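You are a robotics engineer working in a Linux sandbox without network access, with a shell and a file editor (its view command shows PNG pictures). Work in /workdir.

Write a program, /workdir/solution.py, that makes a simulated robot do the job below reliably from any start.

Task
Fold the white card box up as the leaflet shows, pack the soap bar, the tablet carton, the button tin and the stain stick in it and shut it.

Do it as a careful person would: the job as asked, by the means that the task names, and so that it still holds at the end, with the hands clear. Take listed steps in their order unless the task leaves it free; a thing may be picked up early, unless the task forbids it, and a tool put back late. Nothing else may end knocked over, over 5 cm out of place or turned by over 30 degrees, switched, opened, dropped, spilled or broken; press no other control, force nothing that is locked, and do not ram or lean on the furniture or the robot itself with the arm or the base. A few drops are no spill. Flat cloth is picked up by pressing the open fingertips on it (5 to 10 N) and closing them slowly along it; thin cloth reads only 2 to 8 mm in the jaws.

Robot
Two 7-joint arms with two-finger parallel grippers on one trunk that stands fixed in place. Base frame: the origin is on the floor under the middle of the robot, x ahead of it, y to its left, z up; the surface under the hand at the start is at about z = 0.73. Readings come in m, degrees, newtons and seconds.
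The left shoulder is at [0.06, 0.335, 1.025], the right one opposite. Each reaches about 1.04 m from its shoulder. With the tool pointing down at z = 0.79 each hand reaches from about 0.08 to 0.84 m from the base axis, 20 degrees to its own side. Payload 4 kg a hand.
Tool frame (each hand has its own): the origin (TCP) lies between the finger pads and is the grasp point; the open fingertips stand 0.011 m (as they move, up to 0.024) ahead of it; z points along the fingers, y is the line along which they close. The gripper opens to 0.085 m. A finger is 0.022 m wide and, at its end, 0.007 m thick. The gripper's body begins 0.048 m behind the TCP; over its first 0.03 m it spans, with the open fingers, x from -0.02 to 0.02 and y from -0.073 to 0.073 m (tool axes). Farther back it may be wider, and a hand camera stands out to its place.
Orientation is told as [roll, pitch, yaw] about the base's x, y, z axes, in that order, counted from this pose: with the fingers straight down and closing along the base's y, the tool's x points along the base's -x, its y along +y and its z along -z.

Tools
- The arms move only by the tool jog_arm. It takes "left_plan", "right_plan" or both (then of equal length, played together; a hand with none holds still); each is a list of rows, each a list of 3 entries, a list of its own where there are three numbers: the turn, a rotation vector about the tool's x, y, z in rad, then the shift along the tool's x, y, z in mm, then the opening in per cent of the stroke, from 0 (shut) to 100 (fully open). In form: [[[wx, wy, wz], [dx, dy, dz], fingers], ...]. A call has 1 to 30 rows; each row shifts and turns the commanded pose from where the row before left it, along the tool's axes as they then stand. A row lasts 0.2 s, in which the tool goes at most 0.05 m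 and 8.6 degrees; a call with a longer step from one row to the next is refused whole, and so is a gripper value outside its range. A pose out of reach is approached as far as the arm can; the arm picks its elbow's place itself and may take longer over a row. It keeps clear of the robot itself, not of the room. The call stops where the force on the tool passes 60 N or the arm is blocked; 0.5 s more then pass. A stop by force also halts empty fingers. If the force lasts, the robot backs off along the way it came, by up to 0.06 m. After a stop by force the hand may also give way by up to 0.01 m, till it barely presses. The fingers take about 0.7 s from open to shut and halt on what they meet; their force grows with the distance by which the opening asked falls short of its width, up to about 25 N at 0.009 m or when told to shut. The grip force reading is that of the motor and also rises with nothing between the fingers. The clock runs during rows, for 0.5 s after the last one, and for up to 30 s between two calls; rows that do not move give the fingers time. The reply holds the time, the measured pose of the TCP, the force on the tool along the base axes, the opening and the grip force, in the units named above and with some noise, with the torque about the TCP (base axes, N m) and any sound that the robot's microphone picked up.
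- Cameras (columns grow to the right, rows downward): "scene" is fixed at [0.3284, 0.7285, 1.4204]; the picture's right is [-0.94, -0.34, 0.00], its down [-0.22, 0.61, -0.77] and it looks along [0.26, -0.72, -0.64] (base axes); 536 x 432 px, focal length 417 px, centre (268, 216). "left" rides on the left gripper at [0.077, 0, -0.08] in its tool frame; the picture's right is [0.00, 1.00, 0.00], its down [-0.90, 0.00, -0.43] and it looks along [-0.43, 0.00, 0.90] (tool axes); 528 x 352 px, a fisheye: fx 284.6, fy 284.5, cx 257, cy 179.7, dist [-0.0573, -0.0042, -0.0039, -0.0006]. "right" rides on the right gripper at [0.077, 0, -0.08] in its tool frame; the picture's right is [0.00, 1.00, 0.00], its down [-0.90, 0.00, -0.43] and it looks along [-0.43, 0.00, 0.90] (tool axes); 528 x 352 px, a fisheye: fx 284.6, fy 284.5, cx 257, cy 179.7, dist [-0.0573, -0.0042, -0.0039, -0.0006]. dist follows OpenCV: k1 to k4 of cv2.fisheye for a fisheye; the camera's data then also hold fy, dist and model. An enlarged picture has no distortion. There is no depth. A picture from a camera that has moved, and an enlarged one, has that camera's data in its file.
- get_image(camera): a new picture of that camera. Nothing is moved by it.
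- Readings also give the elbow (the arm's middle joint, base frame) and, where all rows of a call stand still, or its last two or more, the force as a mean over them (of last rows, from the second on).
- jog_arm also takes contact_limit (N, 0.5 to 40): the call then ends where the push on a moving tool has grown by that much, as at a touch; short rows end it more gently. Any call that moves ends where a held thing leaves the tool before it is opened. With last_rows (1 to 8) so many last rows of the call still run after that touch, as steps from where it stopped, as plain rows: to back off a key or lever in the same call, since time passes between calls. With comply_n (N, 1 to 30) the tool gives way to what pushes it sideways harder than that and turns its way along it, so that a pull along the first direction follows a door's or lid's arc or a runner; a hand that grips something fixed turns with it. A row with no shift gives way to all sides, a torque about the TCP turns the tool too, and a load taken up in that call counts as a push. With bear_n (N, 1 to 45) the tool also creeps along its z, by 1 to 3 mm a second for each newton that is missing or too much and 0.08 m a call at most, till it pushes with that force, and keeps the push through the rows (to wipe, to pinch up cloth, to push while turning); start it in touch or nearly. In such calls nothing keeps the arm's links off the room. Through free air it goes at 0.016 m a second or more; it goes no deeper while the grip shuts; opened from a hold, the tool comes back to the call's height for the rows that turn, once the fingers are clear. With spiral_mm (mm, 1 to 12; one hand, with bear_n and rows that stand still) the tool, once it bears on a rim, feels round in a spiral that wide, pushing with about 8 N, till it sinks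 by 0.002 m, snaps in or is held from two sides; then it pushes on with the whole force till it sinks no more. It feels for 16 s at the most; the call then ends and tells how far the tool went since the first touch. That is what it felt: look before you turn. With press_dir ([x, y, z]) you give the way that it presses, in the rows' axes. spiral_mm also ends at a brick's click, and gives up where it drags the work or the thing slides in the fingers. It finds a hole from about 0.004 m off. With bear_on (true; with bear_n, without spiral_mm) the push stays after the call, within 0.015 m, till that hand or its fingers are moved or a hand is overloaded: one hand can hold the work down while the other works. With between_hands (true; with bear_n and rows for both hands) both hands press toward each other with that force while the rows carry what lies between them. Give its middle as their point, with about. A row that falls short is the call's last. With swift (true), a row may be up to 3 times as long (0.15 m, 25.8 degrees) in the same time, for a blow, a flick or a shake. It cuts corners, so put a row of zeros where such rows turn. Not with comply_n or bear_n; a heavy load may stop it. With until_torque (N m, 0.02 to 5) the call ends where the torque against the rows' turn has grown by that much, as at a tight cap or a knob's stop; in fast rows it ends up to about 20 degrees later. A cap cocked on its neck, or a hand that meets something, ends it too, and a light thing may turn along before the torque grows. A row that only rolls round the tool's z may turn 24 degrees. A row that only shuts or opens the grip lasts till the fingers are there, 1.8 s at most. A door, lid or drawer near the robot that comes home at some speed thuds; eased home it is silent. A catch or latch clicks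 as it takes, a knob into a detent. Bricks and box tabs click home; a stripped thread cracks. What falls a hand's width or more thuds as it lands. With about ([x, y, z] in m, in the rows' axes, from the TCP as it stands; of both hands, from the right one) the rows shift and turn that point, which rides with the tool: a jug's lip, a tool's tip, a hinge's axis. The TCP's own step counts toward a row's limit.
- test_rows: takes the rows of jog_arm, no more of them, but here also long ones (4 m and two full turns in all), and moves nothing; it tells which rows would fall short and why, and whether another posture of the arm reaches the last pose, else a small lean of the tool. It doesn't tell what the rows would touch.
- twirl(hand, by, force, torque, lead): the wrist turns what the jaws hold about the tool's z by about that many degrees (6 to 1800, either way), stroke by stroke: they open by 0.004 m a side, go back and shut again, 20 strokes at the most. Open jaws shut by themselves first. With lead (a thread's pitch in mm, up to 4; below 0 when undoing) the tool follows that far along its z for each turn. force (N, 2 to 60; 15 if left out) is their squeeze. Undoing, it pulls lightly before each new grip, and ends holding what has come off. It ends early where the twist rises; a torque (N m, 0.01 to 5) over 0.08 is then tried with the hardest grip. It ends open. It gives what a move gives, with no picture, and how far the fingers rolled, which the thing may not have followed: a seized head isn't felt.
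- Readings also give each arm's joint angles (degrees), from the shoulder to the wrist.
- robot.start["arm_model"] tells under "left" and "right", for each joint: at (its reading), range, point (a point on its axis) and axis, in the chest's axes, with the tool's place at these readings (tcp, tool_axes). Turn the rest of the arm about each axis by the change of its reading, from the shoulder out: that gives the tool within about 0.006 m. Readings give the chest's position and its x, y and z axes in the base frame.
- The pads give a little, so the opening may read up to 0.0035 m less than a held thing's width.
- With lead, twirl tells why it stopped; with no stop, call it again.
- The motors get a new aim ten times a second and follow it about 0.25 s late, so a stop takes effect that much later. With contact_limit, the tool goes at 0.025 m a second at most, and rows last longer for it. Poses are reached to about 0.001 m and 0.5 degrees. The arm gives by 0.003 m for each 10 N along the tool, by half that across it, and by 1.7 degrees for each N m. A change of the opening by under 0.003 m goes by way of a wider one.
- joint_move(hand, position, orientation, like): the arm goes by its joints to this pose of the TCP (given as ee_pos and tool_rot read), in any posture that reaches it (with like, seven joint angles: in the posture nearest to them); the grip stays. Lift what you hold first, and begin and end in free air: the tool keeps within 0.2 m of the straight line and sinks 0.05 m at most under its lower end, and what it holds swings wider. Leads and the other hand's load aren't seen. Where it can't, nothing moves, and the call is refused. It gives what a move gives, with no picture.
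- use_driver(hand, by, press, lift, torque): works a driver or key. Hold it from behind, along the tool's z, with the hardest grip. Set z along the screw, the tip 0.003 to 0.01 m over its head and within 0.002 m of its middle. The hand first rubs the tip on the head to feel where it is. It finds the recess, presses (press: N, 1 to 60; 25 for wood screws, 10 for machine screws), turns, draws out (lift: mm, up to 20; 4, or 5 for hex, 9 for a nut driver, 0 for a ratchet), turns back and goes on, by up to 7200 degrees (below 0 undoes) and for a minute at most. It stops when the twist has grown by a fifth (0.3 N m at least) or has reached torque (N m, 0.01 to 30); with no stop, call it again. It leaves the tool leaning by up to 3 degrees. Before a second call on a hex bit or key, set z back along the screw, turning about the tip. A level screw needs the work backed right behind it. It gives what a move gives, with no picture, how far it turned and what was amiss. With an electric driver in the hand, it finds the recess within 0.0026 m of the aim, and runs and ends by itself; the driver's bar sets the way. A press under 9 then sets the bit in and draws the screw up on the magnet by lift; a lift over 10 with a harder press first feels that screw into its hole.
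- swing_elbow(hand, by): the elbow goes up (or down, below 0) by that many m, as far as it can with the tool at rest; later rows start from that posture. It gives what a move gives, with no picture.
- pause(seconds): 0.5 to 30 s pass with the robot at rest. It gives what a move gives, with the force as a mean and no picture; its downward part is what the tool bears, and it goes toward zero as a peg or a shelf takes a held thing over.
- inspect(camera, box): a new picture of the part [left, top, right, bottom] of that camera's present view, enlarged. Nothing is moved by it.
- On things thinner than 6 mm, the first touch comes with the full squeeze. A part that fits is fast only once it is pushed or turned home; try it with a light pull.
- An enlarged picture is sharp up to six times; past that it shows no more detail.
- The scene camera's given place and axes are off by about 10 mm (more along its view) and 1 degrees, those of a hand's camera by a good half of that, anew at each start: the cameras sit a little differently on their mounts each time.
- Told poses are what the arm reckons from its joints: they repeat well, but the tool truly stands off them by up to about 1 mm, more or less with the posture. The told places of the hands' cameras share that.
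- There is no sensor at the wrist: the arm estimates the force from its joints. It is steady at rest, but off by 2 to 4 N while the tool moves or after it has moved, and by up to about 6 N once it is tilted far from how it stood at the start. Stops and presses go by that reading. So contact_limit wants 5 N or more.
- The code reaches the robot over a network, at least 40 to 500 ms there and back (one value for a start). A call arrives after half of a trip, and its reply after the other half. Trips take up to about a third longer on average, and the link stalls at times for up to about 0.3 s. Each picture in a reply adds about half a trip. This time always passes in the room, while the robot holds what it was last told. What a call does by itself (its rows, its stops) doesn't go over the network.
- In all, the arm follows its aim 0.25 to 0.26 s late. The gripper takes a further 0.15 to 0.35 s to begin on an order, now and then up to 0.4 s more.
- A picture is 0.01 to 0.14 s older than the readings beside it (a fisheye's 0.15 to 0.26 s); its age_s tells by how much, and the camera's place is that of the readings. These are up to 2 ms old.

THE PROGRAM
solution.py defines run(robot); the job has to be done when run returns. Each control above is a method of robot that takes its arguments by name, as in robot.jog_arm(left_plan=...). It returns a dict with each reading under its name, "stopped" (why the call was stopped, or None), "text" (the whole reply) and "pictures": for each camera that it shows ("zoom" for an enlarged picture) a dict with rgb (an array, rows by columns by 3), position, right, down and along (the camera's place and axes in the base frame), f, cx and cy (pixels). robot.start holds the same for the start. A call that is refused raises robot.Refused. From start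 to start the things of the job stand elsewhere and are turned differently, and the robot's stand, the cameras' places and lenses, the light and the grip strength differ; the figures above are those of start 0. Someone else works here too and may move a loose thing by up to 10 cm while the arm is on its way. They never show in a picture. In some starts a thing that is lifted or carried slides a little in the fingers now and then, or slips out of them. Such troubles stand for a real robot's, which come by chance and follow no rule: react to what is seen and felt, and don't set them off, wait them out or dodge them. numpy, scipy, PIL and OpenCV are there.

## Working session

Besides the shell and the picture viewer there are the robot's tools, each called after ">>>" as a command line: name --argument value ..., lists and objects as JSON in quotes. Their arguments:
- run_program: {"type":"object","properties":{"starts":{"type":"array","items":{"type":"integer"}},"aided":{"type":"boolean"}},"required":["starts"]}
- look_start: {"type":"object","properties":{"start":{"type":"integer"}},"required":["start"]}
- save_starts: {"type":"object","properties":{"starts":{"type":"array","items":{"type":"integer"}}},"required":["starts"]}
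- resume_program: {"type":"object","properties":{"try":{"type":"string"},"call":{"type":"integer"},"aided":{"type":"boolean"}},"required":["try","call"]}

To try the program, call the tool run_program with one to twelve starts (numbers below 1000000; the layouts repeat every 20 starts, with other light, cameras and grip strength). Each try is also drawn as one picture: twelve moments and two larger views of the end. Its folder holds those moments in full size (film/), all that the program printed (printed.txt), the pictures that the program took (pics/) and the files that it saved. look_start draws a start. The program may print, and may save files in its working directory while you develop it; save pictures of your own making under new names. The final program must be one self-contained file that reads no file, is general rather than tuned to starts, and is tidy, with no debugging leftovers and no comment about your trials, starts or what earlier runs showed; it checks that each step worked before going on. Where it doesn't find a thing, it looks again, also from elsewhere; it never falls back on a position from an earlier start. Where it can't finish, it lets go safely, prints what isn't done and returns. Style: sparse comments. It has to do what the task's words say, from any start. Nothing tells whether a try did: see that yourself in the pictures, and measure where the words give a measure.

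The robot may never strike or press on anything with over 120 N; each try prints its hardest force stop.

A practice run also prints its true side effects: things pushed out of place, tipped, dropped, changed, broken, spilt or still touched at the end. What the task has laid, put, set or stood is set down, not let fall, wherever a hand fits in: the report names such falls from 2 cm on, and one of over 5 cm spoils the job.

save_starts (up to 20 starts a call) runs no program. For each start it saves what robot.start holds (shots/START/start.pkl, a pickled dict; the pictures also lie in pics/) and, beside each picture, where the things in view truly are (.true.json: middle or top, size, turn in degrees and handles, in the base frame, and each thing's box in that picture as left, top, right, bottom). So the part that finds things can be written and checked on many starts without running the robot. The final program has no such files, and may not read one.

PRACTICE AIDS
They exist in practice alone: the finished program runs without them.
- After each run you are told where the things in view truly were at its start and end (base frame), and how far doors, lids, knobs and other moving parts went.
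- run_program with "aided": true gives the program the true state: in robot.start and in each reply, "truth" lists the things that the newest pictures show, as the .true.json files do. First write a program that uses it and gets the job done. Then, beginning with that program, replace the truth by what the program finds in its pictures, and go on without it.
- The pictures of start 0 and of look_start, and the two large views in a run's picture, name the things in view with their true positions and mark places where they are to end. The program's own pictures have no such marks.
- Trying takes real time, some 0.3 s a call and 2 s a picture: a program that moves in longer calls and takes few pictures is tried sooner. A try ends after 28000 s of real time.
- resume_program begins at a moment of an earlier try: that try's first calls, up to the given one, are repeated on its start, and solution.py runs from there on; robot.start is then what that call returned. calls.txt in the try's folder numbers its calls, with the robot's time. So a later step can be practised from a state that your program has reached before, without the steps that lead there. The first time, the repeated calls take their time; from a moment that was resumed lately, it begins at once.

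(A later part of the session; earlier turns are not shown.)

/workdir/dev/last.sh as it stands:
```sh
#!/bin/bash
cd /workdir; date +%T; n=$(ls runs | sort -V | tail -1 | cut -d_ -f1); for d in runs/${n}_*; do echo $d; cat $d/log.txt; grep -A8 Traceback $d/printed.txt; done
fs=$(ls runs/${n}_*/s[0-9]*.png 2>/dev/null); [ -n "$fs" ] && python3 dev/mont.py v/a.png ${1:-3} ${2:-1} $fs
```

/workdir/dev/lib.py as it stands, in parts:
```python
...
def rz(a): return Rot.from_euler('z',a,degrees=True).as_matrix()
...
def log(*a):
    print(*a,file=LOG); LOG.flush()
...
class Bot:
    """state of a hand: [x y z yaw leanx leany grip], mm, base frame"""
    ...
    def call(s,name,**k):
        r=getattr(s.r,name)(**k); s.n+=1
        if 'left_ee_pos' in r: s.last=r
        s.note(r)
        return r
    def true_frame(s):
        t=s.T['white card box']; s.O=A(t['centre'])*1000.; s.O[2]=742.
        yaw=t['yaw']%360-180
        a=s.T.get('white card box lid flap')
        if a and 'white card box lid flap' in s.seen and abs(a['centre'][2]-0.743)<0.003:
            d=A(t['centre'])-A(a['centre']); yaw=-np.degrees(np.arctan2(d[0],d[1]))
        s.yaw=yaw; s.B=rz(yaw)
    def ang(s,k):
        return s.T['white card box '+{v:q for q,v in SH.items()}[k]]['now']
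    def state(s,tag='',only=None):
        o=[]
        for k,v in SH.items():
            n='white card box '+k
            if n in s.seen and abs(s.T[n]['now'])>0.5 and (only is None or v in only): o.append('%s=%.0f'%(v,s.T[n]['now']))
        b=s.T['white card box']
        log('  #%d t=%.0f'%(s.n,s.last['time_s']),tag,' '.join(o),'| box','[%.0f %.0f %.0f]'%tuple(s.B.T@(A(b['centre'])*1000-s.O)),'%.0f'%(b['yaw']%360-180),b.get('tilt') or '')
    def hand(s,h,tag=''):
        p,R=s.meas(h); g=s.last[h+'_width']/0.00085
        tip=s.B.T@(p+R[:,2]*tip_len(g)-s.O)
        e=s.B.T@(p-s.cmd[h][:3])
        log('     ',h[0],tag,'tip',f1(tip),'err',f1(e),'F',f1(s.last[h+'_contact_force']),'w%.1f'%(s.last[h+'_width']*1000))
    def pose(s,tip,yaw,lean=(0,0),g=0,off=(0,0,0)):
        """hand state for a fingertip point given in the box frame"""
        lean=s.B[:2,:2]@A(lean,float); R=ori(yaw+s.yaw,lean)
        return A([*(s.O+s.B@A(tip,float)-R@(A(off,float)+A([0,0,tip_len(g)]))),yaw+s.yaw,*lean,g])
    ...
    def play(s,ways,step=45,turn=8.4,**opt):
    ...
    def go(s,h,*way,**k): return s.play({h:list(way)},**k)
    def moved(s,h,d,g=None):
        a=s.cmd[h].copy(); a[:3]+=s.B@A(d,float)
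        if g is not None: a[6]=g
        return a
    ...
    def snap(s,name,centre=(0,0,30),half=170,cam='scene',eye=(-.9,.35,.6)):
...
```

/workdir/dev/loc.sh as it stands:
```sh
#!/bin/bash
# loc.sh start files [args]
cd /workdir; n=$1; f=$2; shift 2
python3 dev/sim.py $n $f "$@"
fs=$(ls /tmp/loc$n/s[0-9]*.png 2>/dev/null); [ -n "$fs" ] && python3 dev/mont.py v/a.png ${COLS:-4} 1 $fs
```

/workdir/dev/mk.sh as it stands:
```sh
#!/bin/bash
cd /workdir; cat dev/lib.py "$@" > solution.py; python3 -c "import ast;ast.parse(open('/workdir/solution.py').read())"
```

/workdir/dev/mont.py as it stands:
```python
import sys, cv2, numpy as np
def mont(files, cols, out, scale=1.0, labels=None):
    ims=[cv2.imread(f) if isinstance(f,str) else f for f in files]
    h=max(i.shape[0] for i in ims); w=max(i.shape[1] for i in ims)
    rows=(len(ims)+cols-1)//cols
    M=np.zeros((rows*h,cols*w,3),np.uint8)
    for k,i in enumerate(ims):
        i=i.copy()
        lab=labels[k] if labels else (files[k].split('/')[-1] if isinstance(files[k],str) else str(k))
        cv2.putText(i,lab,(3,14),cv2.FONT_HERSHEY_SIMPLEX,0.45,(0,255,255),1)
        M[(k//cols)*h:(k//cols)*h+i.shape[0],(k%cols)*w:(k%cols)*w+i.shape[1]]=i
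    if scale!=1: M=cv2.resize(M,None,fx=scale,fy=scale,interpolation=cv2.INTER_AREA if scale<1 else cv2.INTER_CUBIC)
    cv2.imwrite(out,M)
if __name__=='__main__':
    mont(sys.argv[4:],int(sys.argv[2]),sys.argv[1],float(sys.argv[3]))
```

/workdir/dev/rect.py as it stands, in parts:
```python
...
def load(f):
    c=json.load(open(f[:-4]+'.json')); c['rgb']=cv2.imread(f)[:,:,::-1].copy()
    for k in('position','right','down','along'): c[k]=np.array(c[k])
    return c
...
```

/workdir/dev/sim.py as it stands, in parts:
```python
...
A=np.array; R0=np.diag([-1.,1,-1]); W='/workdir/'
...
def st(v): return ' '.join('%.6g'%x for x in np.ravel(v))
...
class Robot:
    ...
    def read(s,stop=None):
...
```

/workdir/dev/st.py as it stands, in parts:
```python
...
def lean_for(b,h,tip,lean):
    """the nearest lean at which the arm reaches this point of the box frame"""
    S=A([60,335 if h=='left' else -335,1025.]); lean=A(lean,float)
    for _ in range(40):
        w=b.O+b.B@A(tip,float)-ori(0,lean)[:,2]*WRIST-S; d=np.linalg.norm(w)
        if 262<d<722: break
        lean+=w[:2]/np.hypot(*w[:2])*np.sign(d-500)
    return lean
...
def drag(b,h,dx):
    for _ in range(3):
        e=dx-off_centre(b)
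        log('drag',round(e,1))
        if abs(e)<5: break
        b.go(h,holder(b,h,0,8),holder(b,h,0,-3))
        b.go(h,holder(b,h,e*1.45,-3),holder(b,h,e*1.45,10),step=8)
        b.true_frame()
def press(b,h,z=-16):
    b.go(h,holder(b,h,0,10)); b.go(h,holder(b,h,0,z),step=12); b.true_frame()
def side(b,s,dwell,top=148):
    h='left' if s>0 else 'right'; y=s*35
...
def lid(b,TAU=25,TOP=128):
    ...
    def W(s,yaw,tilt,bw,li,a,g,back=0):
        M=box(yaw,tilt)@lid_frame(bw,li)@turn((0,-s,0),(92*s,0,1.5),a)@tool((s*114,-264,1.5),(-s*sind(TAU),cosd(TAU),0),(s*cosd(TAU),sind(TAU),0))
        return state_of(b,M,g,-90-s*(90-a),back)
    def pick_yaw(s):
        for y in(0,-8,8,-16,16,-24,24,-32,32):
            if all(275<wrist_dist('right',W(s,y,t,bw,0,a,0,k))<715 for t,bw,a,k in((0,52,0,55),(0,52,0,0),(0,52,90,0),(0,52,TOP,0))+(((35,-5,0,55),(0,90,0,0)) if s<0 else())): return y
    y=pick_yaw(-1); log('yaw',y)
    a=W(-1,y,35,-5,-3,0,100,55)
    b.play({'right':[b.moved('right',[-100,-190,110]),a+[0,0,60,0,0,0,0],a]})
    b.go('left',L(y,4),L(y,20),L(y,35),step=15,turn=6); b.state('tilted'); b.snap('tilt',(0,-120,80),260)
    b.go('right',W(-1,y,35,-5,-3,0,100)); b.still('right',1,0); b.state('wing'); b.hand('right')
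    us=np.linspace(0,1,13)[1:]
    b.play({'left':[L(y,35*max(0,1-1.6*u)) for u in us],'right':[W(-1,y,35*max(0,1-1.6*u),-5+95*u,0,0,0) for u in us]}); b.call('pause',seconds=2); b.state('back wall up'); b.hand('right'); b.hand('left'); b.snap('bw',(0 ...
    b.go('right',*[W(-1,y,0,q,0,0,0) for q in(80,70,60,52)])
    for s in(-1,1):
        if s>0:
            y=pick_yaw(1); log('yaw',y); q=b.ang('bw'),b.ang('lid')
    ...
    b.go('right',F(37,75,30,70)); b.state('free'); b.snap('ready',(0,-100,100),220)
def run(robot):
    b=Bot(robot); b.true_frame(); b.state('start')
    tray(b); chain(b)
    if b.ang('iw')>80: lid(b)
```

```bash
cd /workdir; tail -5 runs/013_start19/calls.txt | cut -c1-200; python3 - <<'E'
s=open('dev/lib.py').read()
s+='''    def mark(s,name):
        json.dump(dict(n=s.n,cmd={h:v.tolist() for h,v in s.cmd.items()},O=s.O.tolist(),yaw=s.yaw,T=s.T),open('mark_%s.json'%name,'w')); log('MARK',name,s.n)
    def restore(s,m):
        s.cmd={h:A(v) for h,v in m['cmd'].items()}; s.O=A(m['O']); s.yaw=m['yaw']; s.B=rz(s.yaw); s.T={**m['T'],**s.T}; s.n=m['n']
def stages(robot,steps):
    b=Bot(robot); go='RESUME' not in globals()
    if go: b.true_frame(); b.state('start')
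    for f in steps:
        if go: b.mark(f.__name__)
        elif f.__name__==RESUME[0]: b.restore(RESUME[1]); go=True
        if go and f(b) is False: break
'''
open('dev/lib.py','w').write(s)
s=open('dev/st.py').read()
a=s.index('def run(robot)')
s=s[:a]+'''def run(robot):
    stages(robot,[tray,chain,lid])
'''
s=s.replace("""    b.true_frame()
    b.go('left',b.pose([5,83,90]""","""    b.true_frame()
    if b.ang('iw')<75: return False
    b.go('right',b.moved('right',[-100,-120,40]))
    b.go('left',b.pose([5,83,90]""")
s=s.replace("b.play({'right':[b.moved('right',[-100,-190,110]),a+","b.play({'right':[b.moved('right',[0,-70,70]),a+")
open('dev/st.py','w').write(s)
E
cat > dev/rs.sh <<'E'
#!/bin/bash
# rs.sh run_dir mark files...   (builds a solution.py that goes on from a mark)
cd /workdir; d=$1; m=$2; shift 2
{ cat dev/lib.py "$@"; echo "RESUME=('$m',json.loads('''$(cat runs/$d/mark_$m.json)'''))"; } > solution.py
python3 -c "import json;print('call',json.load(open('runs/$d/mark_$m.json'))['n'])"
E
chmod +x dev/rs.sh; sed -i 's/an\[.fw.\]+an\[.wt.\]+an\[.iw.\]>266 and an\[.wt.\]+an\[.iw.\]>176/an["fw"]+an["wt"]+an["iw"]>260 and an["wt"]+an["iw"]>172/' dev/sim.py; dev/loc.sh 8 dev/lib.py,dev/st.py | sed -n '/ home /,$p'
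```

```text
82 156.0 s jog_arm
83 156.9 s jog_arm
84 162.7 s jog_arm
85 163.9 s jog_arm
86 164.2 s inspect
  #80 t=120 home sN=90 sF=90 efN=90 efF=90 ebN=83 ebF=86 fw=90 wt=90 iw=90 | box [4 4 0] 1 
      r  tip [-10.0 73.4 10.4] err [0.0 -2.2 0.8] F [0.1 -3.7 1.4] w0.0
      l  tip [-10.0 95.2 40.6] err [-0.0 1.9 -0.1] F [-0.1 3.2 -0.2] w-0.0
  #80 t=120 home sN=90 sF=90 efN=90 efF=90 ebN=83 ebF=86 fw=90 wt=90 iw=90 | box [4 4 0] 1 
  #81 t=121 eased sN=90 sF=90 efN=90 efF=90 ebN=83 ebF=86 fw=90 wt=90 iw=90 | box [4 3 0] 1 
  #82 t=123 free sN=90 sF=90 efN=90 efF=90 ebN=83 ebF=86 fw=90 wt=90 iw=90 | box [4 3 0] 1 
  #82 t=123 tray sN=90 sF=90 efN=90 efF=90 ebN=83 ebF=86 fw=90 wt=90 iw=90 | box [4 3 0] 1 
  #86 t=126 pinched sN=90 sF=90 efN=90 efF=90 ebN=83 ebF=86 fw=90 wt=90 iw=90 | box [-0 -0 0] 1 
      l  tip [5.0 83.0 19.8] err [0.0 0.0 -0.0] F [-0.0 0.0 -0.0] w9.9
MARK lid 86
yaw 0
  #89 t=137 tilted sN=90 sF=90 efN=90 efF=90 ebN=83 ebF=86 fw=90 wt=90 iw=90 bw=-7 lid=-5 | box [0 16 50] 1 35
  #89 t=137 tilt sN=90 sF=90 efN=90 efF=90 ebN=83 ebF=86 fw=90 wt=90 iw=90 bw=-7 lid=-5 | box [0 16 50] 1 35
  #91 t=140 wing sN=90 sF=90 efN=90 efF=90 ebN=84 ebF=86 fw=90 wt=90 iw=90 bw=-4 lid=-4 | box [0 16 50] 1 35
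      r  tip [-114.0 -211.0 184.3] err [0.0 0.0 -0.1] F [0.0 0.1 -0.2] w2.9
  #93 t=145 back wall up sN=90 sF=90 efN=90 efF=90 ebN=90 ebF=90 fw=90 wt=90 iw=90 bw=82 lid=8 | box [-0 2 0] 0 
      r  tip [-114.5 -88.7 179.2] err [-0.4 -1.9 0.1] F [-0.7 -3.2 0.2] w2.9
      l  tip [5.4 84.9 20.0] err [0.4 1.9 -0.0] F [0.7 3.3 -0.1] w9.9
  #93 t=145 bw sN=90 sF=90 efN=90 efF=90 ebN=90 ebF=90 fw=90 wt=90 iw=90 bw=82 lid=8 | box [-0 2 0] 0 
   !! None ['WARN right_cou1~flap']
  #97 t=157 over sN=90 sF=90 efN=90 efF=90 ebN=87 ebF=87 fw=90 wt=90 iw=90 bw=48 lid=4 wN=127 flap=-1 | box [-0 0 1] 0 
      r  tip [-78.6 -182.7 152.4] err [-0.3 -0.5 0.3] F [-0.4 -0.8 0.6] w2.9
  #97 t=157 wing sN=90 sF=90 efN=90 efF=90 ebN=87 ebF=87 fw=90 wt=90 iw=90 bw=48 lid=4 wN=127 flap=-1 | box [-0 0 1] 0 
  #100 t=162 free sN=90 sF=90 efN=90 efF=90 ebN=87 ebF=87 fw=90 wt=90 iw=90 bw=39 lid=-3 wN=71 | box [0 0 0] 1 
   !! None ['WARN REACH-right[4, 7] REACH-right[4]']
  #102 t=168 swept sN=90 sF=90 efN=90 efF=90 ebN=87 ebF=87 fw=90 wt=90 iw=90 bw=39 lid=-2 wN=92 | box [6 0 0] 4 
      r  tip [-81.5 -218.7 119.4] err [-1.5 -0.7 0.6] F [-2.5 -1.2 1.0] w30.4
  #104 t=171 squeezed sN=90 sF=90 efN=90 efF=90 ebN=86 ebF=86 fw=90 wt=90 iw=90 bw=36 lid=-3 wN=90 | box [8 0 0] 5 
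      r  tip [-77.4 -222.3 114.1] err [-1.4 -0.5 0.5] F [-2.3 -0.9 0.8] w17.0
  #104 t=171 sq sN=90 sF=90 efN=90 efF=90 ebN=86 ebF=86 fw=90 wt=90 iw=90 bw=36 lid=-3 wN=90 | box [8 0 0] 5 
   !! None ['WARN REACH-right[4]']
  #106 t=174 free sN=90 sF=90 efN=90 efF=90 ebN=87 ebF=87 fw=90 wt=90 iw=90 bw=39 lid=-3 wN=71 | box [1 -0 0] 1 
yaw -16
  #110 t=184 wing sN=90 sF=90 efN=90 efF=90 ebN=88 ebF=88 fw=90 wt=90 iw=90 bw=50 lid=2 wN=71 | box [-22 5 0] -15 
   !! None ['WARN right_cou-1~flap']
  #113 t=194 over sN=90 sF=90 efN=90 efF=90 ebN=87 ebF=87 fw=90 wt=90 iw=90 bw=49 lid=4 wN=71 wF=127 flap=-3 | box [-22 5 1] -15 1
      r  tip [2.9 -193.0 152.6] err [0.4 -0.8 0.5] F [0.8 -1.4 0.8] w2.9
  #113 t=194 wing sN=90 sF=90 efN=90 efF=90 ebN=87 ebF=87 fw=90 wt=90 iw=90 bw=49 lid=4 wN=71 wF=127 flap=-3 | box [-22 5 1] -15 1
   !! None ['WARN right_cou-1~flap']
  #116 t=199 free sN=90 sF=90 efN=90 efF=90 ebN=87 ebF=87 fw=90 wt=90 iw=90 bw=39 lid=-2 wN=71 wF=71 | box [-22 4 0] -15 
  #118 t=205 swept sN=90 sF=90 efN=90 efF=90 ebN=87 ebF=87 fw=90 wt=90 iw=90 bw=39 lid=-2 wN=71 wF=92 | box [-28 7 0] -19 
      r  tip [-4.5 -227.8 119.7] err [1.2 -1.1 0.6] F [2.1 -1.8 1.0] w30.4
  #120 t=208 squeezed sN=90 sF=90 efN=90 efF=90 ebN=86 ebF=86 fw=90 wt=90 iw=90 bw=36 lid=-3 wN=71 wF=90 | box [-29 8 0] -20 
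      r  tip [-9.5 -230.1 114.4] err [1.2 -0.9 0.5] F [2.0 -1.4 0.8] w17.0
  #120 t=208 sq sN=90 sF=90 efN=90 efF=90 ebN=86 ebF=86 fw=90 wt=90 iw=90 bw=36 lid=-3 wN=71 wF=90 | box [-29 8 0] -20 
  #122 t=211 free sN=90 sF=90 efN=90 efF=90 ebN=87 ebF=87 fw=90 wt=90 iw=90 bw=39 lid=-3 wN=71 wF=71 | box [-23 5 0] -15 
  #125 t=214 flap sN=90 sF=90 efN=90 efF=90 ebN=87 ebF=87 fw=90 wt=90 iw=90 bw=39 lid=-2 wN=71 wF=71 flap=1 | box [0 0 0] 1 
  #127 t=220 over sN=90 sF=90 efN=90 efF=90 ebN=83 ebF=86 fw=90 wt=90 iw=90 bw=14 lid=-2 wN=71 wF=71 flap=130 | box [-0 0 0] 1 
      r  tip [0.1 -284.7 57.6] err [0.1 -0.1 1.1] F [0.1 -0.1 1.8] w2.9
  #127 t=220 flap sN=90 sF=90 efN=90 efF=90 ebN=83 ebF=86 fw=90 wt=90 iw=90 bw=14 lid=-2 wN=71 wF=71 flap=130 | box [-0 0 0] 1 
  #130 t=224 free sN=90 sF=90 efN=90 efF=90 ebN=86 ebF=86 fw=90 wt=90 iw=90 bw=31 lid=-3 wN=71 wF=71 flap=72 | box [-0 0 0] 1 
  #130 t=224 ready sN=90 sF=90 efN=90 efF=90 ebN=86 ebF=86 fw=90 wt=90 iw=90 bw=31 lid=-3 wN=71 wF=71 flap=72 | box [-0 0 0] 1 
```

```bash
cd /workdir; sed -i 's/stages(robot,\[tray,chain,lid\])/stages(robot,[tray,chain,stop,lid])/' dev/st.py; sed -i 's/^def run(robot):/def stop(b): return False\ndef run(robot):/' dev/st.py; dev/mk.sh dev/st.py
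```

```text
(no output)
```

>>> run_program --starts '[8,19]' --aided true

```text
start 8: the program ran to its end; ended at 157 s after 86 calls; force stops 1, the hardest at 60 N; side effects: none; picture: runs/014_start8/film.png
truly, at the start (base frame, m): white card box middle [0.549, 0.092, 0.743], turned -180.0 degrees; soap bar middle [0.671, 0.344, 0.752], turned 125.0 degrees; white card box inside top [0.549, 0.09, 0.745], turned -180.0 degrees; tablet carton middle [0.483, 0.407, 0.752], turned 136.0 degrees; button tin middle [0.603, -0.387, 0.751], turned 148.0 degrees; stain stick middle [0.421, -0.303, 0.752], turned 146.0 degrees; white card box inner wall middle [0.549, 0.264, 0.743], turned to -0.0 degrees (shut 90.0, open 0.0); white card box wall top middle [0.549, 0.235, 0.743], turned to -0.0 degrees (shut 90.0, open 0.0); white card box front wall middle [0.549, 0.205, 0.743], turned to -0.0 degrees (shut 90.0, open 0.0); white card box right front ear middle [0.426, 0.204, 0.743], turned to -0.0 degrees (shut 90.0, open 0.0); white card box right lid wing middle [0.436, -0.133, 0.743], turned to 0.0 degrees (shut 90.0, open 0.0); white card box lid middle [0.549, -0.129, 0.743], turned to 0.0 degrees (shut 90.0, open 0.0); white card box right back ear middle [0.426, -0.021, 0.743], turned to 0.0 degrees (shut 90.0, open 0.0); white card box left front ear middle [0.672, 0.205, 0.743], turned to -0.0 degrees (shut 90.0, open 0.0); white card box lid flap middle [0.549, -0.233, 0.743], turned to 0.0 degrees (shut 90.0, open 0.0); white card box back wall middle [0.549, -0.021, 0.743], turned to -0.0 degrees (shut 90.0, open 0.0)
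truly, at the end (base frame, m): white card box middle [0.615, 0.14, 0.743], turned -178.0 degrees; soap bar middle [0.681, 0.362, 0.752], turned 144.0 degrees; white card box inside top [0.615, 0.139, 0.745], turned -178.0 degrees; tablet carton middle [0.483, 0.407, 0.752], turned 136.0 degrees; button tin middle [0.604, -0.387, 0.751], turned 148.0 degrees; stain stick middle [0.422, -0.303, 0.752], turned 146.0 degrees; white card box inner wall middle [0.611, 0.24, 0.811], turned to 28.1 degrees (shut 90.0, open 0.0); white card box wall top middle [0.61, 0.258, 0.789], turned to 53.1 degrees (shut 90.0, open 0.0); white card box front wall middle [0.611, 0.243, 0.765], turned to 52.1 degrees (shut 90.0, open 0.0); white card box right front ear middle [0.536, 0.222, 0.777], turned to 86.2 degrees (shut 90.0, open 0.0); white card box right side middle [0.512, 0.136, 0.769], turned to 74.8 degrees (shut 90.0, open 0.0); white card box right back ear middle [0.517, 0.023, 0.769], turned to 0.6 degrees (shut 90.0, open 0.0); white card box back wall middle [0.62, 0.027, 0.743], turned to -0.0 degrees (shut 90.0, open 0.0); laundry kit board middle [0.549, 0.02, 0.736], turned -90.0 degrees; white card box left side middle [0.719, 0.145, 0.769], turned to 74.0 degrees (shut 90.0, open 0.0); white card box left front ear middle [0.724, 0.256, 0.766], turned to -20.8 degrees (shut 90.0, open 0.0)
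truly, parts that move: white card box inner wall turns from 90 (shut) to 0 (open) degrees: -0 at the start, -0 to 56.9 on the way, 28.1 at the end; white card box wall top turns from 90 (shut) to 0 (open) degrees: -0 at the start, -0 to 97 on the way, 53.1 at the end; white card box front wall turns from 90 (shut) to 0 (open) degrees: -0 at the start, -1.4 to 91.3 on the way, 52.1 at the end; white card box right front ear turns from 90 (shut) to 0 (open) degrees: -0 at the start, -2.7 to 152.3 on the way, 86.2 at the end; white card box right lid wing turns from 90 (shut) to 0 (open) degrees: 0 at the start, 0 to 0.5 on the way, 0.5 at the end; white card box lid turns from 90 (shut) to 0 (open) degrees: 0 at the start, -0.2 to 6 on the way, 0 at the end; white card box right back ear turns from 90 (shut) to 0 (open) degrees: 0 at the start, -2.7 to 11.4 on the way, 0.6 at the end; white card box left front ear turns from 90 (shut) to 0 (open) degrees: -0 at the start, -73.3 to 1.7 on the way, -20.8 at the end

start 19: the program ran to its end; ended at 172 s after 84 calls; force stops 0; side effects: none; picture: runs/014_start19/film.png
truly, at the start (base frame, m): white card box middle [0.399, 0.192, 0.743], turned 180.0 degrees; soap bar middle [0.461, 0.524, 0.752], turned -83.0 degrees; white card box inside top [0.399, 0.19, 0.745], turned 180.0 degrees; tablet carton middle [0.294, 0.481, 0.752], turned -14.0 degrees; button tin middle [0.524, -0.221, 0.751], turned 117.0 degrees; stain stick middle [0.341, -0.272, 0.752], turned -170.0 degrees; white card box inner wall middle [0.399, 0.364, 0.743], turned to -0.0 degrees (shut 90.0, open 0.0); white card box lid middle [0.399, -0.03, 0.743], turned to 0.0 degrees (shut 90.0, open 0.0); white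 card box back wall middle [0.399, 0.078, 0.743], turned to -0.0 degrees (shut 90.0, open 0.0); white card box wall top middle [0.399, 0.335, 0.743], turned to -0.0 degrees (shut 90.0, open 0.0); white card box right lid wing middle [0.286, -0.033, 0.743], turned to 0.0 degrees (shut 90.0, open 0.0); white card box left front ear middle [0.522, 0.304, 0.743], turned to -0.0 degrees (shut 90.0, open 0.0); white card box right back ear middle [0.276, 0.079, 0.743], turned to 0.0 degrees (shut 90.0, open 0.0); laundry kit board middle [0.399, 0.12, 0.736], turned -90.0 degrees; white card box left lid wing middle [0.512, -0.033, 0.743], turned to 0.0 degrees (shut 90.0, open 0.0); white card box front wall middle [0.399, 0.305, 0.743], turned to -0.0 degrees (shut 90.0, open 0.0)
truly, at the end (base frame, m): white card box middle [0.417, 0.212, 0.743], turned 172.0 degrees; soap bar middle [0.462, 0.524, 0.752], turned -84.0 degrees; white card box inside top [0.417, 0.211, 0.745], turned 172.0 degrees; tablet carton middle [0.295, 0.481, 0.752], turned -14.0 degrees; white card box inner wall middle [0.43, 0.309, 0.808], turned to 35.3 degrees (shut 90.0, open 0.0); white card box wall top middle [0.433, 0.33, 0.788], turned to 54.9 degrees (shut 90.0, open 0.0); white card box front wall middle [0.431, 0.315, 0.764], turned to 51.1 degrees (shut 90.0, open 0.0); white card box right front ear middle [0.356, 0.306, 0.776], turned to 88.1 degrees (shut 90.0, open 0.0); white card box right side middle [0.316, 0.226, 0.77], turned to 77.6 degrees (shut 90.0, open 0.0); white card box left front ear middle [0.498, 0.288, 0.772], turned to 83.7 degrees (shut 90.0, open 0.0); laundry kit board middle [0.399, 0.12, 0.736], turned -90.0 degrees; white card box right back ear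 middle [0.3, 0.115, 0.769], turned to -0.2 degrees (shut 90.0, open 0.0); white card box back wall middle [0.402, 0.1, 0.743], turned to -0.0 degrees (shut 90.0, open 0.0); white card box left side middle [0.515, 0.199, 0.77], turned to 85.6 degrees (shut 90.0, open 0.0); white card box left back ear middle [0.494, 0.089, 0.77], turned to 10.2 degrees (shut 90.0, open 0.0); white card box lid middle [0.387, -0.007, 0.743], turned to 0.0 degrees (shut 90.0, open 0.0)
truly, parts that move: white card box inner wall turns from 90 (shut) to 0 (open) degrees: -0 at the start, -0 to 65.8 on the way, 35.3 at the end; white card box lid turns from 90 (shut) to 0 (open) degrees: 0 at the start, -0.2 to 0 on the way, 0 at the end; white card box back wall turns from 90 (shut) to 0 (open) degrees: -0 at the start, -9.4 to 2.2 on the way, -0 at the end; white card box wall top turns from 90 (shut) to 0 (open) degrees: -0 at the start, -0 to 97.4 on the way, 54.9 at the end; white card box right lid wing turns from 90 (shut) to 0 (open) degrees: 0 at the start, 0 to 0.4 on the way, 0.4 at the end; white card box left front ear turns from 90 (shut) to 0 (open) degrees: -0 at the start, -27.9 to 124.6 on the way, 83.7 at the end; white card box right back ear turns from 90 (shut) to 0 (open) degrees: 0 at the start, -11.7 to 0 on the way, -0.2 at the end; white card box left lid wing turns from 90 (shut) to 0 (open) degrees: 0 at the start, 0 to 0.1 on the way, 0.1 at the end
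```

```bash
cd /workdir; dev/last.sh 4 0.75
```

```text
14:07:09
runs/014_start19
  #0 t=0 start  | box [0 0 1] 0 
MARK tray 0
drag -24.0
drag -2.0
  #8 t=18 lifted sN=33 | box [0 0 1] 2 
  #11 t=22 over sN=140 efN=-12 | box [1 -0 1] 2 
      r  tip [-77.9 -33.6 24.8] err [-2.1 1.2 4.2] F [-6.2 -3.5 7.5] w0.0
  #12 t=24 eased sN=77 | box [1 -0 1] 2 
  #20 t=43 moved sN=77 | box [47 -6 1] 0 
25.0
  #26 t=55 lifted sN=77 sF=37 | box [0 2 1] 0 
  #29 t=65 over sN=77 sF=147 efF=-28 | box [1 3 1] 1 
      l  tip [76.1 35.4 22.4] err [3.6 0.5 7.6] F [6.4 0.9 12.8] w0.0
  #30 t=67 eased sN=77 sF=86 efF=-12 | box [1 3 1] 1 
  #39 t=89 over sN=77 sF=109 ebF=24 | box [-12 25 4] -2 2
  #40 t=91 ear sN=77 sF=86 efF=-12 ebF=10 fw=1 wt=1 | box [-22 20 1] -8 
  #45 t=103 over sN=77 sF=86 | box [-22 20 1] -8 
  #46 t=105 ear sN=77 sF=86 efF=-12 fw=1 wt=1 | box [-22 20 1] -8 
  #56 t=124 over sN=90 sF=89 efF=124 | box [0 -1 2] -9 
  #57 t=125 ear sN=90 sF=85 efF=68 wt=1 iw=1 | box [0 -1 1] -9 
  #62 t=136 over sN=90 sF=85 efN=154 | box [1 1 1] -8 
  #63 t=138 ear sN=90 efN=88 efF=68 wt=1 iw=1 | box [1 1 1] -8 
  #64 t=138 ears sN=90 efN=88 efF=68 wt=1 iw=1 | box [1 1 1] -8 
MARK chain 64
  #65 t=142 lifted sN=91 sF=85 efN=88 wt=1 iw=1 bw=2 | box [-0 2 22] -8 8
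  #67 t=146 down sN=90 efN=88 efF=70 fw=32 wt=9 iw=8 | box [1 0 1] -8 
  #69 t=151 flat sN=90 sF=85 efN=112 efF=103 fw=91 wt=68 iw=21 | box [7 -8 1] -13 
      l  tip [51.4 53.3 58.7] err [1.2 4.6 14.2] F [-3.6 10.4 33.2] w0.0
  #71 t=155 let go sN=89 sF=88 efN=105 efF=103 fw=91 wt=80 iw=15 | box [7 -8 1] -12 
  #72 t=157 taken sN=92 sF=91 efN=102 efF=98 fw=91 wt=84 iw=27 | box [7 -9 1] -12 
      r  tip [-9.5 50.9 48.6] err [0.5 2.0 9.9] F [-1.5 -3.0 15.3] w0.0
  #73 t=157 two sN=92 sF=91 efN=101 efF=97 fw=91 wt=84 iw=27 | box [7 -9 1] -12 
  #75 t=161 backed sN=92 sF=91 efN=99 efF=90 fw=90 wt=87 iw=26 | box [7 -9 1] -12 
      l  tip [-10.5 92.5 40.7] err [-0.5 -0.8 -0.0] F [0.1 0.9 2.3] w0.0
  #76 t=162 in sN=92 sF=91 efN=98 efF=90 fw=90 wt=88 iw=30 | box [7 -9 2] -12 
      r  tip [-9.2 52.5 46.7] err [0.7 3.2 19.8] F [-4.2 -7.8 26.6] w0.0
      l  tip [-10.8 92.2 41.0] err [-0.8 -1.2 0.3] F [-0.3 0.4 2.3] w0.0
  #77 t=163 in sN=90 sF=90 efN=90 efF=90 fw=89 wt=97 iw=56 | box [8 -1 1] -13 
      r  tip [-8.9 53.5 20.1] err [1.1 -0.2 2.4] F [0.0 -3.6 5.7] w0.0
      l  tip [-10.3 93.5 40.6] err [-0.3 0.1 -0.0] F [-0.2 2.2 2.2] w0.0
  #78 t=164 in sN=90 sF=90 efN=90 efF=90 fw=89 wt=97 iw=62 | box [9 1 1] -12 
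      r  tip [-8.1 58.1 16.5] err [1.9 -2.6 3.8] F [-1.3 -8.6 9.8] w0.0
      l  tip [-10.1 95.2 40.6] err [-0.2 1.8 -0.0] F [0.9 4.5 1.2] w0.0
  #79 t=165 in sN=90 sF=90 efN=90 efF=90 fw=89 wt=97 iw=62 | box [11 6 1] -11 
      r  tip [-6.8 62.3 16.2] err [3.2 -5.3 5.6] F [-4.3 -15.0 13.4] w0.0
      l  tip [-9.3 98.9 40.7] err [0.6 5.4 0.2] F [0.8 10.6 1.6] w0.0
  #80 t=167 home sN=90 sF=90 efN=90 efF=90 fw=90 wt=94 iw=66 | box [15 10 1] -10 
      r  tip [-5.5 66.8 16.2] err [4.5 -8.7 6.6] F [-5.7 -22.9 15.6] w0.0
      l  tip [-8.4 102.5 40.5] err [1.4 8.9 0.1] F [2.0 15.1 2.0] w0.0
  #81 t=167 home sN=90 sF=90 efN=90 efF=90 fw=90 wt=94 iw=66 | box [15 10 1] -10 
  #82 t=169 eased sN=90 sF=90 efN=90 efF=90 fw=90 wt=93 iw=60 | box [15 2 1] -8 
  #83 t=171 free sN=78 sF=86 efN=88 efF=84 fw=51 wt=55 iw=35 | box [15 3 1] -8 
  #84 t=171 tray sN=78 sF=86 efN=88 efF=84 fw=51 wt=55 iw=35 | box [15 3 1] -8 
runs/014_start8
  #0 t=0 start  | box [0 0 1] 0 
MARK tray 0
drag -24.0
drag -5.0
drag -2.0
  #10 t=18 lifted sN=30 | box [1 -1 1] 2 
  #13 t=22 over sN=136 efN=-3 | box [6 -1 1] 3 
      r  tip [-76.8 -33.9 24.9] err [-1.0 0.8 4.3] F [-6.0 0.6 8.0] w0.0
  #14 t=23 eased sN=74 efN=-1 | box [6 -1 1] 3 
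  #22 t=41 moved sN=74 efN=-1 ebN=-1 | box [44 -8 1] 0 
27.0
  #28 t=52 lifted sN=74 sF=35 | box [0 2 1] 1 
  #31 t=62 over sN=74 sF=159 efF=-73 | box [0 2 1] 1 
      l  tip [73.8 34.2 15.5] err [4.0 -0.7 11.5] F [1.2 0.4 14.1] w0.0
  #32 t=63 eased sN=74 sF=93 efF=-39 | box [1 2 1] 1 
  #41 t=84 over sN=74 sF=139 ebF=-20 | box [-3 5 1] -1 
  #42 t=86 ear sN=73 sF=93 efN=-1 efF=-38 ebF=-12 | box [-5 0 1] -3 
  #47 t=96 over sN=120 sF=92 ebN=2 | box [18 47 1] 1 
  #48 t=98 ear sN=74 sF=92 efN=-1 ebN=1 | box [21 43 1] 3 
  #58 t=114 over sN=91 sF=146 efF=-26 | box [-2 -4 1] 3 
  #59 t=116 ear sN=90 sF=93 efN=-1 efF=-12 ebN=1 | box [0 0 2] 3 
  #64 t=127 over sN=90 sF=92 efN=152 | box [0 0 2] 3 
  #65 t=128 ear sN=90 efN=86 efF=-12 ebN=1 | box [1 -0 2] 3 
  #66 t=128 ears sN=90 efN=86 efF=-12 ebN=1 | box [1 -0 2] 3 
MARK chain 66
  #67 t=132 lifted sN=89 sF=92 efN=86 ebN=1 bw=2 | box [0 1 22] 3 9
  #69 t=135 down sN=90 efN=86 efF=-22 ebN=1 fw=30 wt=10 iw=8 | box [1 -2 2] 3 
  #71 t=140 flat sN=89 sF=74 efN=111 efF=-36 ebN=1 fw=91 wt=84 iw=8 | box [6 -10 1] -1 
      l  tip [52.1 49.6 56.4] err [2.0 1.0 11.9] F [-4.5 5.5 17.0] w0.0
  #73 t=144 let go sN=90 sF=74 efN=111 efF=-36 ebN=1 fw=91 wt=86 iw=8 | box [7 -11 1] -1 
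  #74 t=146 taken sN=92 sF=73 efN=111 efF=-36 ebN=1 fw=91 wt=86 iw=13 | box [7 -11 1] -1 
      r  tip [-10.7 49.0 54.9] err [-0.8 0.3 16.2] F [-10.2 -4.6 21.7] w0.0
  #75 t=146 two sN=92 sF=73 efN=111 efF=-36 ebN=1 fw=91 wt=86 iw=13 | box [7 -11 1] -1 
  #77 t=148 backed sN=92 sF=73 efN=109 efF=-36 ebN=1 fw=91 wt=84 iw=17 | box [7 -10 1] -1 
      l  tip [-10.7 91.5 41.2] err [-0.6 -1.8 0.5] F [-0.3 0.0 -0.6] w0.0
  #78 t=149 in sN=92 sF=73 efN=107 efF=-36 ebN=1 fw=91 wt=71 iw=40 | box [8 -10 1] -1 
      r  tip [-9.6 51.7 50.4] err [0.2 2.6 23.6] F [-11.1 -8.2 28.8] w0.0
      l  tip [-10.9 91.5 41.0] err [-0.9 -1.8 0.3] F [-0.1 0.2 -0.2] w0.0
  #79 t=150 in sN=92 sF=73 efN=105 efF=-35 ebN=1 fw=91 wt=71 iw=42 | box [12 -8 2] -1 
      r  tip [-5.9 55.4 49.6] err [3.8 1.1 31.7] F [-10.9 -10.9 37.4] w0.0
      l  tip [-11.1 91.4 41.1] err [-1.1 -1.9 0.4] F [-0.5 -0.1 -0.5] w0.0
  #80 t=151 in sN=92 sF=72 efN=103 efF=-36 ebN=1 fw=90 wt=73 iw=43 bw=-1 | box [16 -1 2] 0 
      r  tip [-2.0 62.2 49.3] err [7.4 0.7 36.3] F [-6.9 -13.6 41.4] w0.0
      l  tip [-10.6 92.6 41.4] err [-0.6 -0.7 0.7] F [0.7 1.6 -0.6] w0.0
  #81 t=152 in sN=92 sF=72 efN=101 efF=-35 ebN=1 fw=90 wt=74 iw=46 bw=-2 | box [16 -1 6] 0 3
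      r  tip [-1.5 66.1 49.4] err [7.9 -2.4 38.4] F [-8.9 -18.8 44.7] w0.0
      l  tip [-10.2 95.8 40.9] err [-0.3 2.5 0.3] F [0.6 6.5 -0.8] w0.0
   !! stopped in row 3 (right hand): the force on the tool passed its limit at 60 N (the readings are from after the stop); the commanded pose is now the measured one ['stops so far: 1, the hardest at 60 N', 'stopped in row 3 (right hand): the force on the tool passed its limit at 60 N (the readings are from after the stop); the commanded pose is now the measured one']
  #82 t=154 home sN=91 sF=72 efN=90 efF=-34 ebN=1 fw=89 wt=97 iw=57 | box [20 7 2] 2 
      r  tip [-3.9 60.7 19.4] err [0.0 0.0 0.0] F [-2.3 -1.6 -0.5] w0.0
      l  tip [-8.8 100.1 41.6] err [1.1 6.7 1.0] F [-0.3 2.9 -0.9] w0.0
  #83 t=154 home sN=91 sF=72 efN=90 efF=-34 ebN=1 fw=89 wt=97 iw=57 | box [20 7 2] 2 
   !! None ['stops so far: 1, the hardest at 60 N']
  #84 t=155 eased sN=90 sF=72 efN=90 efF=-34 ebN=1 fw=89 wt=96 iw=52 | box [20 7 1] 2 
   !! None ['stops so far: 1, the hardest at 60 N']
  #85 t=157 free sN=75 sF=74 efN=86 efF=-21 ebN=1 fw=52 wt=53 iw=28 | box [19 7 1] 2 
  #86 t=157 tray sN=75 sF=74 efN=86 efF=-21 ebN=1 fw=52 wt=53 iw=28 | box [19 7 1] 2 
```

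```bash
cd /workdir; sed -n 74,80p runs/014_start19/calls.txt; cat > dev/e4.py <<'E'
def run(robot):
    b=Bot(robot); b.restore(RESUME[1])
    def P(y,z,t=45,x=-10): return b.pose([x,y,z],180,(0,-t),0,(0,7.5,0))
    t=lean_for(b,'right',[-10,70,20],(0,22))
    def Q(y,z): return b.pose([-10,y,z],-270,t,0,(-9,0,0))
    b.cmd['left']=P(88,46); b.cmd['right']=Q(62,21); b.n=77
    for y,z,yl in((68,19,88),(74,22,86),(80,25,83),(86,28,80),(91,30,77),(95,31,75)):
        r=b.play({'right':[Q(y,z)],'left':[P(yl,46)]},step=3); b.state('in',['fw','wt','iw']); b.hand('right'); b.hand('left')
        if b.ang('iw')+b.ang('wt')>176: break
    b.call('pause',seconds=2); b.state('wait')
    b.play({'right':[Q(60,22)],'left':[P(92,46)]},step=6); b.state('eased')
    b.play({'right':[Q(30,30),Q(0,100)],'left':[P(110,46),P(120,100,20,0)]},step=25); b.state('free'); b.snap('tray')
E
dev/rs.sh 014_start19 chain dev/st.py dev/e4.py
```

```text
74 159.5 s jog_arm
75 160.7 s jog_arm
76 161.9 s jog_arm
77 163.1 s jog_arm
78 164.3 s jog_arm
79 165.4 s jog_arm
80 166.8 s jog_arm
call 64
```

>>> resume_program --try "014_start19" --call 77 --aided true

```text
start 19: the program ran to its end; ended at 178 s after 10 calls; force stops 0; side effects: none; picture: runs/015_start19/film.png
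truly, at the start (base frame, m): white card box middle [0.399, 0.192, 0.743], turned 180.0 degrees; soap bar middle [0.461, 0.524, 0.752], turned -83.0 degrees; white card box inside top [0.399, 0.19, 0.745], turned 180.0 degrees; tablet carton middle [0.294, 0.481, 0.752], turned -14.0 degrees; button tin middle [0.524, -0.221, 0.751], turned 117.0 degrees; stain stick middle [0.341, -0.272, 0.752], turned -170.0 degrees; white card box inner wall middle [0.399, 0.364, 0.743], turned to -0.0 degrees (shut 90.0, open 0.0); white card box lid middle [0.399, -0.03, 0.743], turned to 0.0 degrees (shut 90.0, open 0.0); white card box back wall middle [0.399, 0.078, 0.743], turned to -0.0 degrees (shut 90.0, open 0.0); white card box wall top middle [0.399, 0.335, 0.743], turned to -0.0 degrees (shut 90.0, open 0.0); white card box right lid wing middle [0.286, -0.033, 0.743], turned to 0.0 degrees (shut 90.0, open 0.0); white card box left front ear middle [0.522, 0.304, 0.743], turned to -0.0 degrees (shut 90.0, open 0.0); white card box right back ear middle [0.276, 0.079, 0.743], turned to 0.0 degrees (shut 90.0, open 0.0); laundry kit board middle [0.399, 0.12, 0.736], turned -90.0 degrees; white card box left lid wing middle [0.512, -0.033, 0.743], turned to 0.0 degrees (shut 90.0, open 0.0); white card box front wall middle [0.399, 0.305, 0.743], turned to -0.0 degrees (shut 90.0, open 0.0)
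truly, at the end (base frame, m): white card box middle [0.418, 0.211, 0.743], turned 173.0 degrees; soap bar middle [0.462, 0.524, 0.752], turned -84.0 degrees; white card box inside top [0.418, 0.209, 0.745], turned 173.0 degrees; tablet carton middle [0.295, 0.481, 0.752], turned -14.0 degrees; white card box wall top middle [0.428, 0.294, 0.797], turned to 75.6 degrees (shut 90.0, open 0.0); white card box front wall middle [0.429, 0.297, 0.77], turned to 89.7 degrees (shut 90.0, open 0.0); white card box inner wall middle [0.428, 0.29, 0.772], turned to 103.4 degrees (shut 90.0, open 0.0); white card box right side middle [0.322, 0.223, 0.77], turned to 88.5 degrees (shut 90.0, open 0.0); white card box right front ear middle [0.361, 0.302, 0.771], turned to 89.6 degrees (shut 90.0, open 0.0); white card box left front ear middle [0.495, 0.285, 0.77], turned to 89.6 degrees (shut 90.0, open 0.0); laundry kit board middle [0.399, 0.12, 0.736], turned -90.0 degrees; white card box right back ear middle [0.308, 0.111, 0.77], turned to -0.2 degrees (shut 90.0, open 0.0); white card box back wall middle [0.404, 0.099, 0.743], turned to 0.0 degrees (shut 90.0, open 0.0); white card box left side middle [0.514, 0.199, 0.77], turned to 90.3 degrees (shut 90.0, open 0.0); white card box left back ear middle [0.495, 0.088, 0.77], turned to 10.2 degrees (shut 90.0, open 0.0); white card box lid middle [0.391, -0.009, 0.743], turned to -0.0 degrees (shut 90.0, open 0.0)
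truly, parts that move: white card box inner wall turns from 90 (shut) to 0 (open) degrees: -0 at the start, -0 to 109.5 on the way, 103.4 at the end; white card box lid turns from 90 (shut) to 0 (open) degrees: 0 at the start, -0.2 to 0 on the way, -0 at the end; white card box back wall turns from 90 (shut) to 0 (open) degrees: -0 at the start, -9.4 to 2.2 on the way, 0 at the end; white card box wall top turns from 90 (shut) to 0 (open) degrees: -0 at the start, -0 to 97.4 on the way, 75.6 at the end; white card box right lid wing turns from 90 (shut) to 0 (open) degrees: 0 at the start, 0 to 0.4 on the way, 0.4 at the end; white card box left front ear turns from 90 (shut) to 0 (open) degrees: -0 at the start, -27.9 to 124.6 on the way, 89.6 at the end; white card box right back ear turns from 90 (shut) to 0 (open) degrees: 0 at the start, -11.7 to 0 on the way, -0.2 at the end; white card box left lid wing turns from 90 (shut) to 0 (open) degrees: 0 at the start, 0 to 0.1 on the way, 0.1 at the end
```

```bash
cd /workdir; dev/last.sh 1 1
```

```text
14:30:44
runs/015_start19
  #78 t=164 in fw=89 wt=97 iw=62 | box [8 0 1] -13 
      r  tip [-8.7 57.6 17.5] err [1.3 -2.0 1.9] F [-0.7 -6.8 6.8] w0.0
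      l  tip [-10.4 94.2 40.9] err [-0.4 0.8 0.3] F [0.5 3.5 1.9] w0.0
  #79 t=166 in fw=89 wt=97 iw=62 | box [9 1 1] -13 
      r  tip [-7.5 59.6 17.8] err [2.5 -5.8 -0.7] F [-2.7 -12.2 3.4] w0.0
      l  tip [-9.4 95.9 40.7] err [0.5 4.5 0.2] F [0.9 9.6 2.8] w0.0
  #80 t=167 in fw=90 wt=92 iw=67 | box [10 5 1] -12 
      r  tip [-6.7 61.9 18.2] err [3.3 -9.3 -3.3] F [-4.2 -17.7 1.9] w0.0
      l  tip [-8.7 97.5 41.0] err [1.1 9.0 0.6] F [2.1 14.9 2.3] w0.0
  #81 t=169 in fw=90 wt=84 iw=80 | box [12 6 2] -12 
      r  tip [-5.8 65.0 19.5] err [4.2 -12.0 -4.9] F [-3.2 -20.5 1.6] w0.0
      l  tip [-7.8 98.0 41.5] err [2.0 12.4 1.1] F [2.8 21.2 5.3] w0.0
  #82 t=170 in fw=90 wt=71 iw=110 | box [18 2 2] -8 
      r  tip [-5.0 70.7 21.1] err [5.0 -11.3 -5.3] F [-2.7 -19.4 1.1] w0.0
      l  tip [-8.6 92.5 41.1] err [1.2 9.9 0.7] F [1.9 18.3 4.9] w0.0
  #83 t=173 wait sN=89 sF=90 efN=90 efF=90 fw=90 wt=71 iw=109 | box [18 2 2] -8 
  #84 t=175 eased sN=88 sF=90 efN=90 efF=90 fw=90 wt=76 iw=103 | box [16 2 1] -7 
  #85 t=176 free sN=88 sF=90 efN=90 efF=90 fw=90 wt=76 iw=103 | box [16 2 1] -7 
  #87 t=176 tray sN=88 sF=90 efN=90 efF=90 fw=90 wt=76 iw=103 | box [16 2 1] -7 
```

```bash
cd /workdir; grep -i -c "sound\|click" runs/015_start19/printed.txt; python3 dev/mont.py v/a.png 3 1 runs/002_start0/pics/00[5-9]_zoom.png runs/015_start19/s087_tray.png; python3 - <<'E'
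import json,glob
for n in range(20):
    T={}
    for f in glob.glob(f'shots/{n}/pics/*.true.json'):
        for t in json.load(open(f))['things']: T[t['name']]=t
    c=T['white card box']['centre']; print(n,c[:2],end='; ')
E
```

```text
0
0 [0.584, 0.061]; 1 [0.599, 0.052]; 2 [0.499, 0.145]; 3 [0.54, 0.045]; 4 [0.539, 0.039]; 5 [0.509, 0.088]; 6 [0.489, 0.226]; 7 [0.483, 0.158]; 8 [0.549, 0.092]; 9 [0.532, 0.109]; 10 [0.449, 0.042]; 11 [0.582, 0.126]; 12 [0.444, 0.055]; 13 [0.544, 0.109]; 14 [0.493, 0.179]; 15 [0.438, 0.027]; 16 [0.534, 0.026]; 17 [0.499, 0.042]; 18 [0.393, -0.004]; 19 [0.399, 0.192]; 
```

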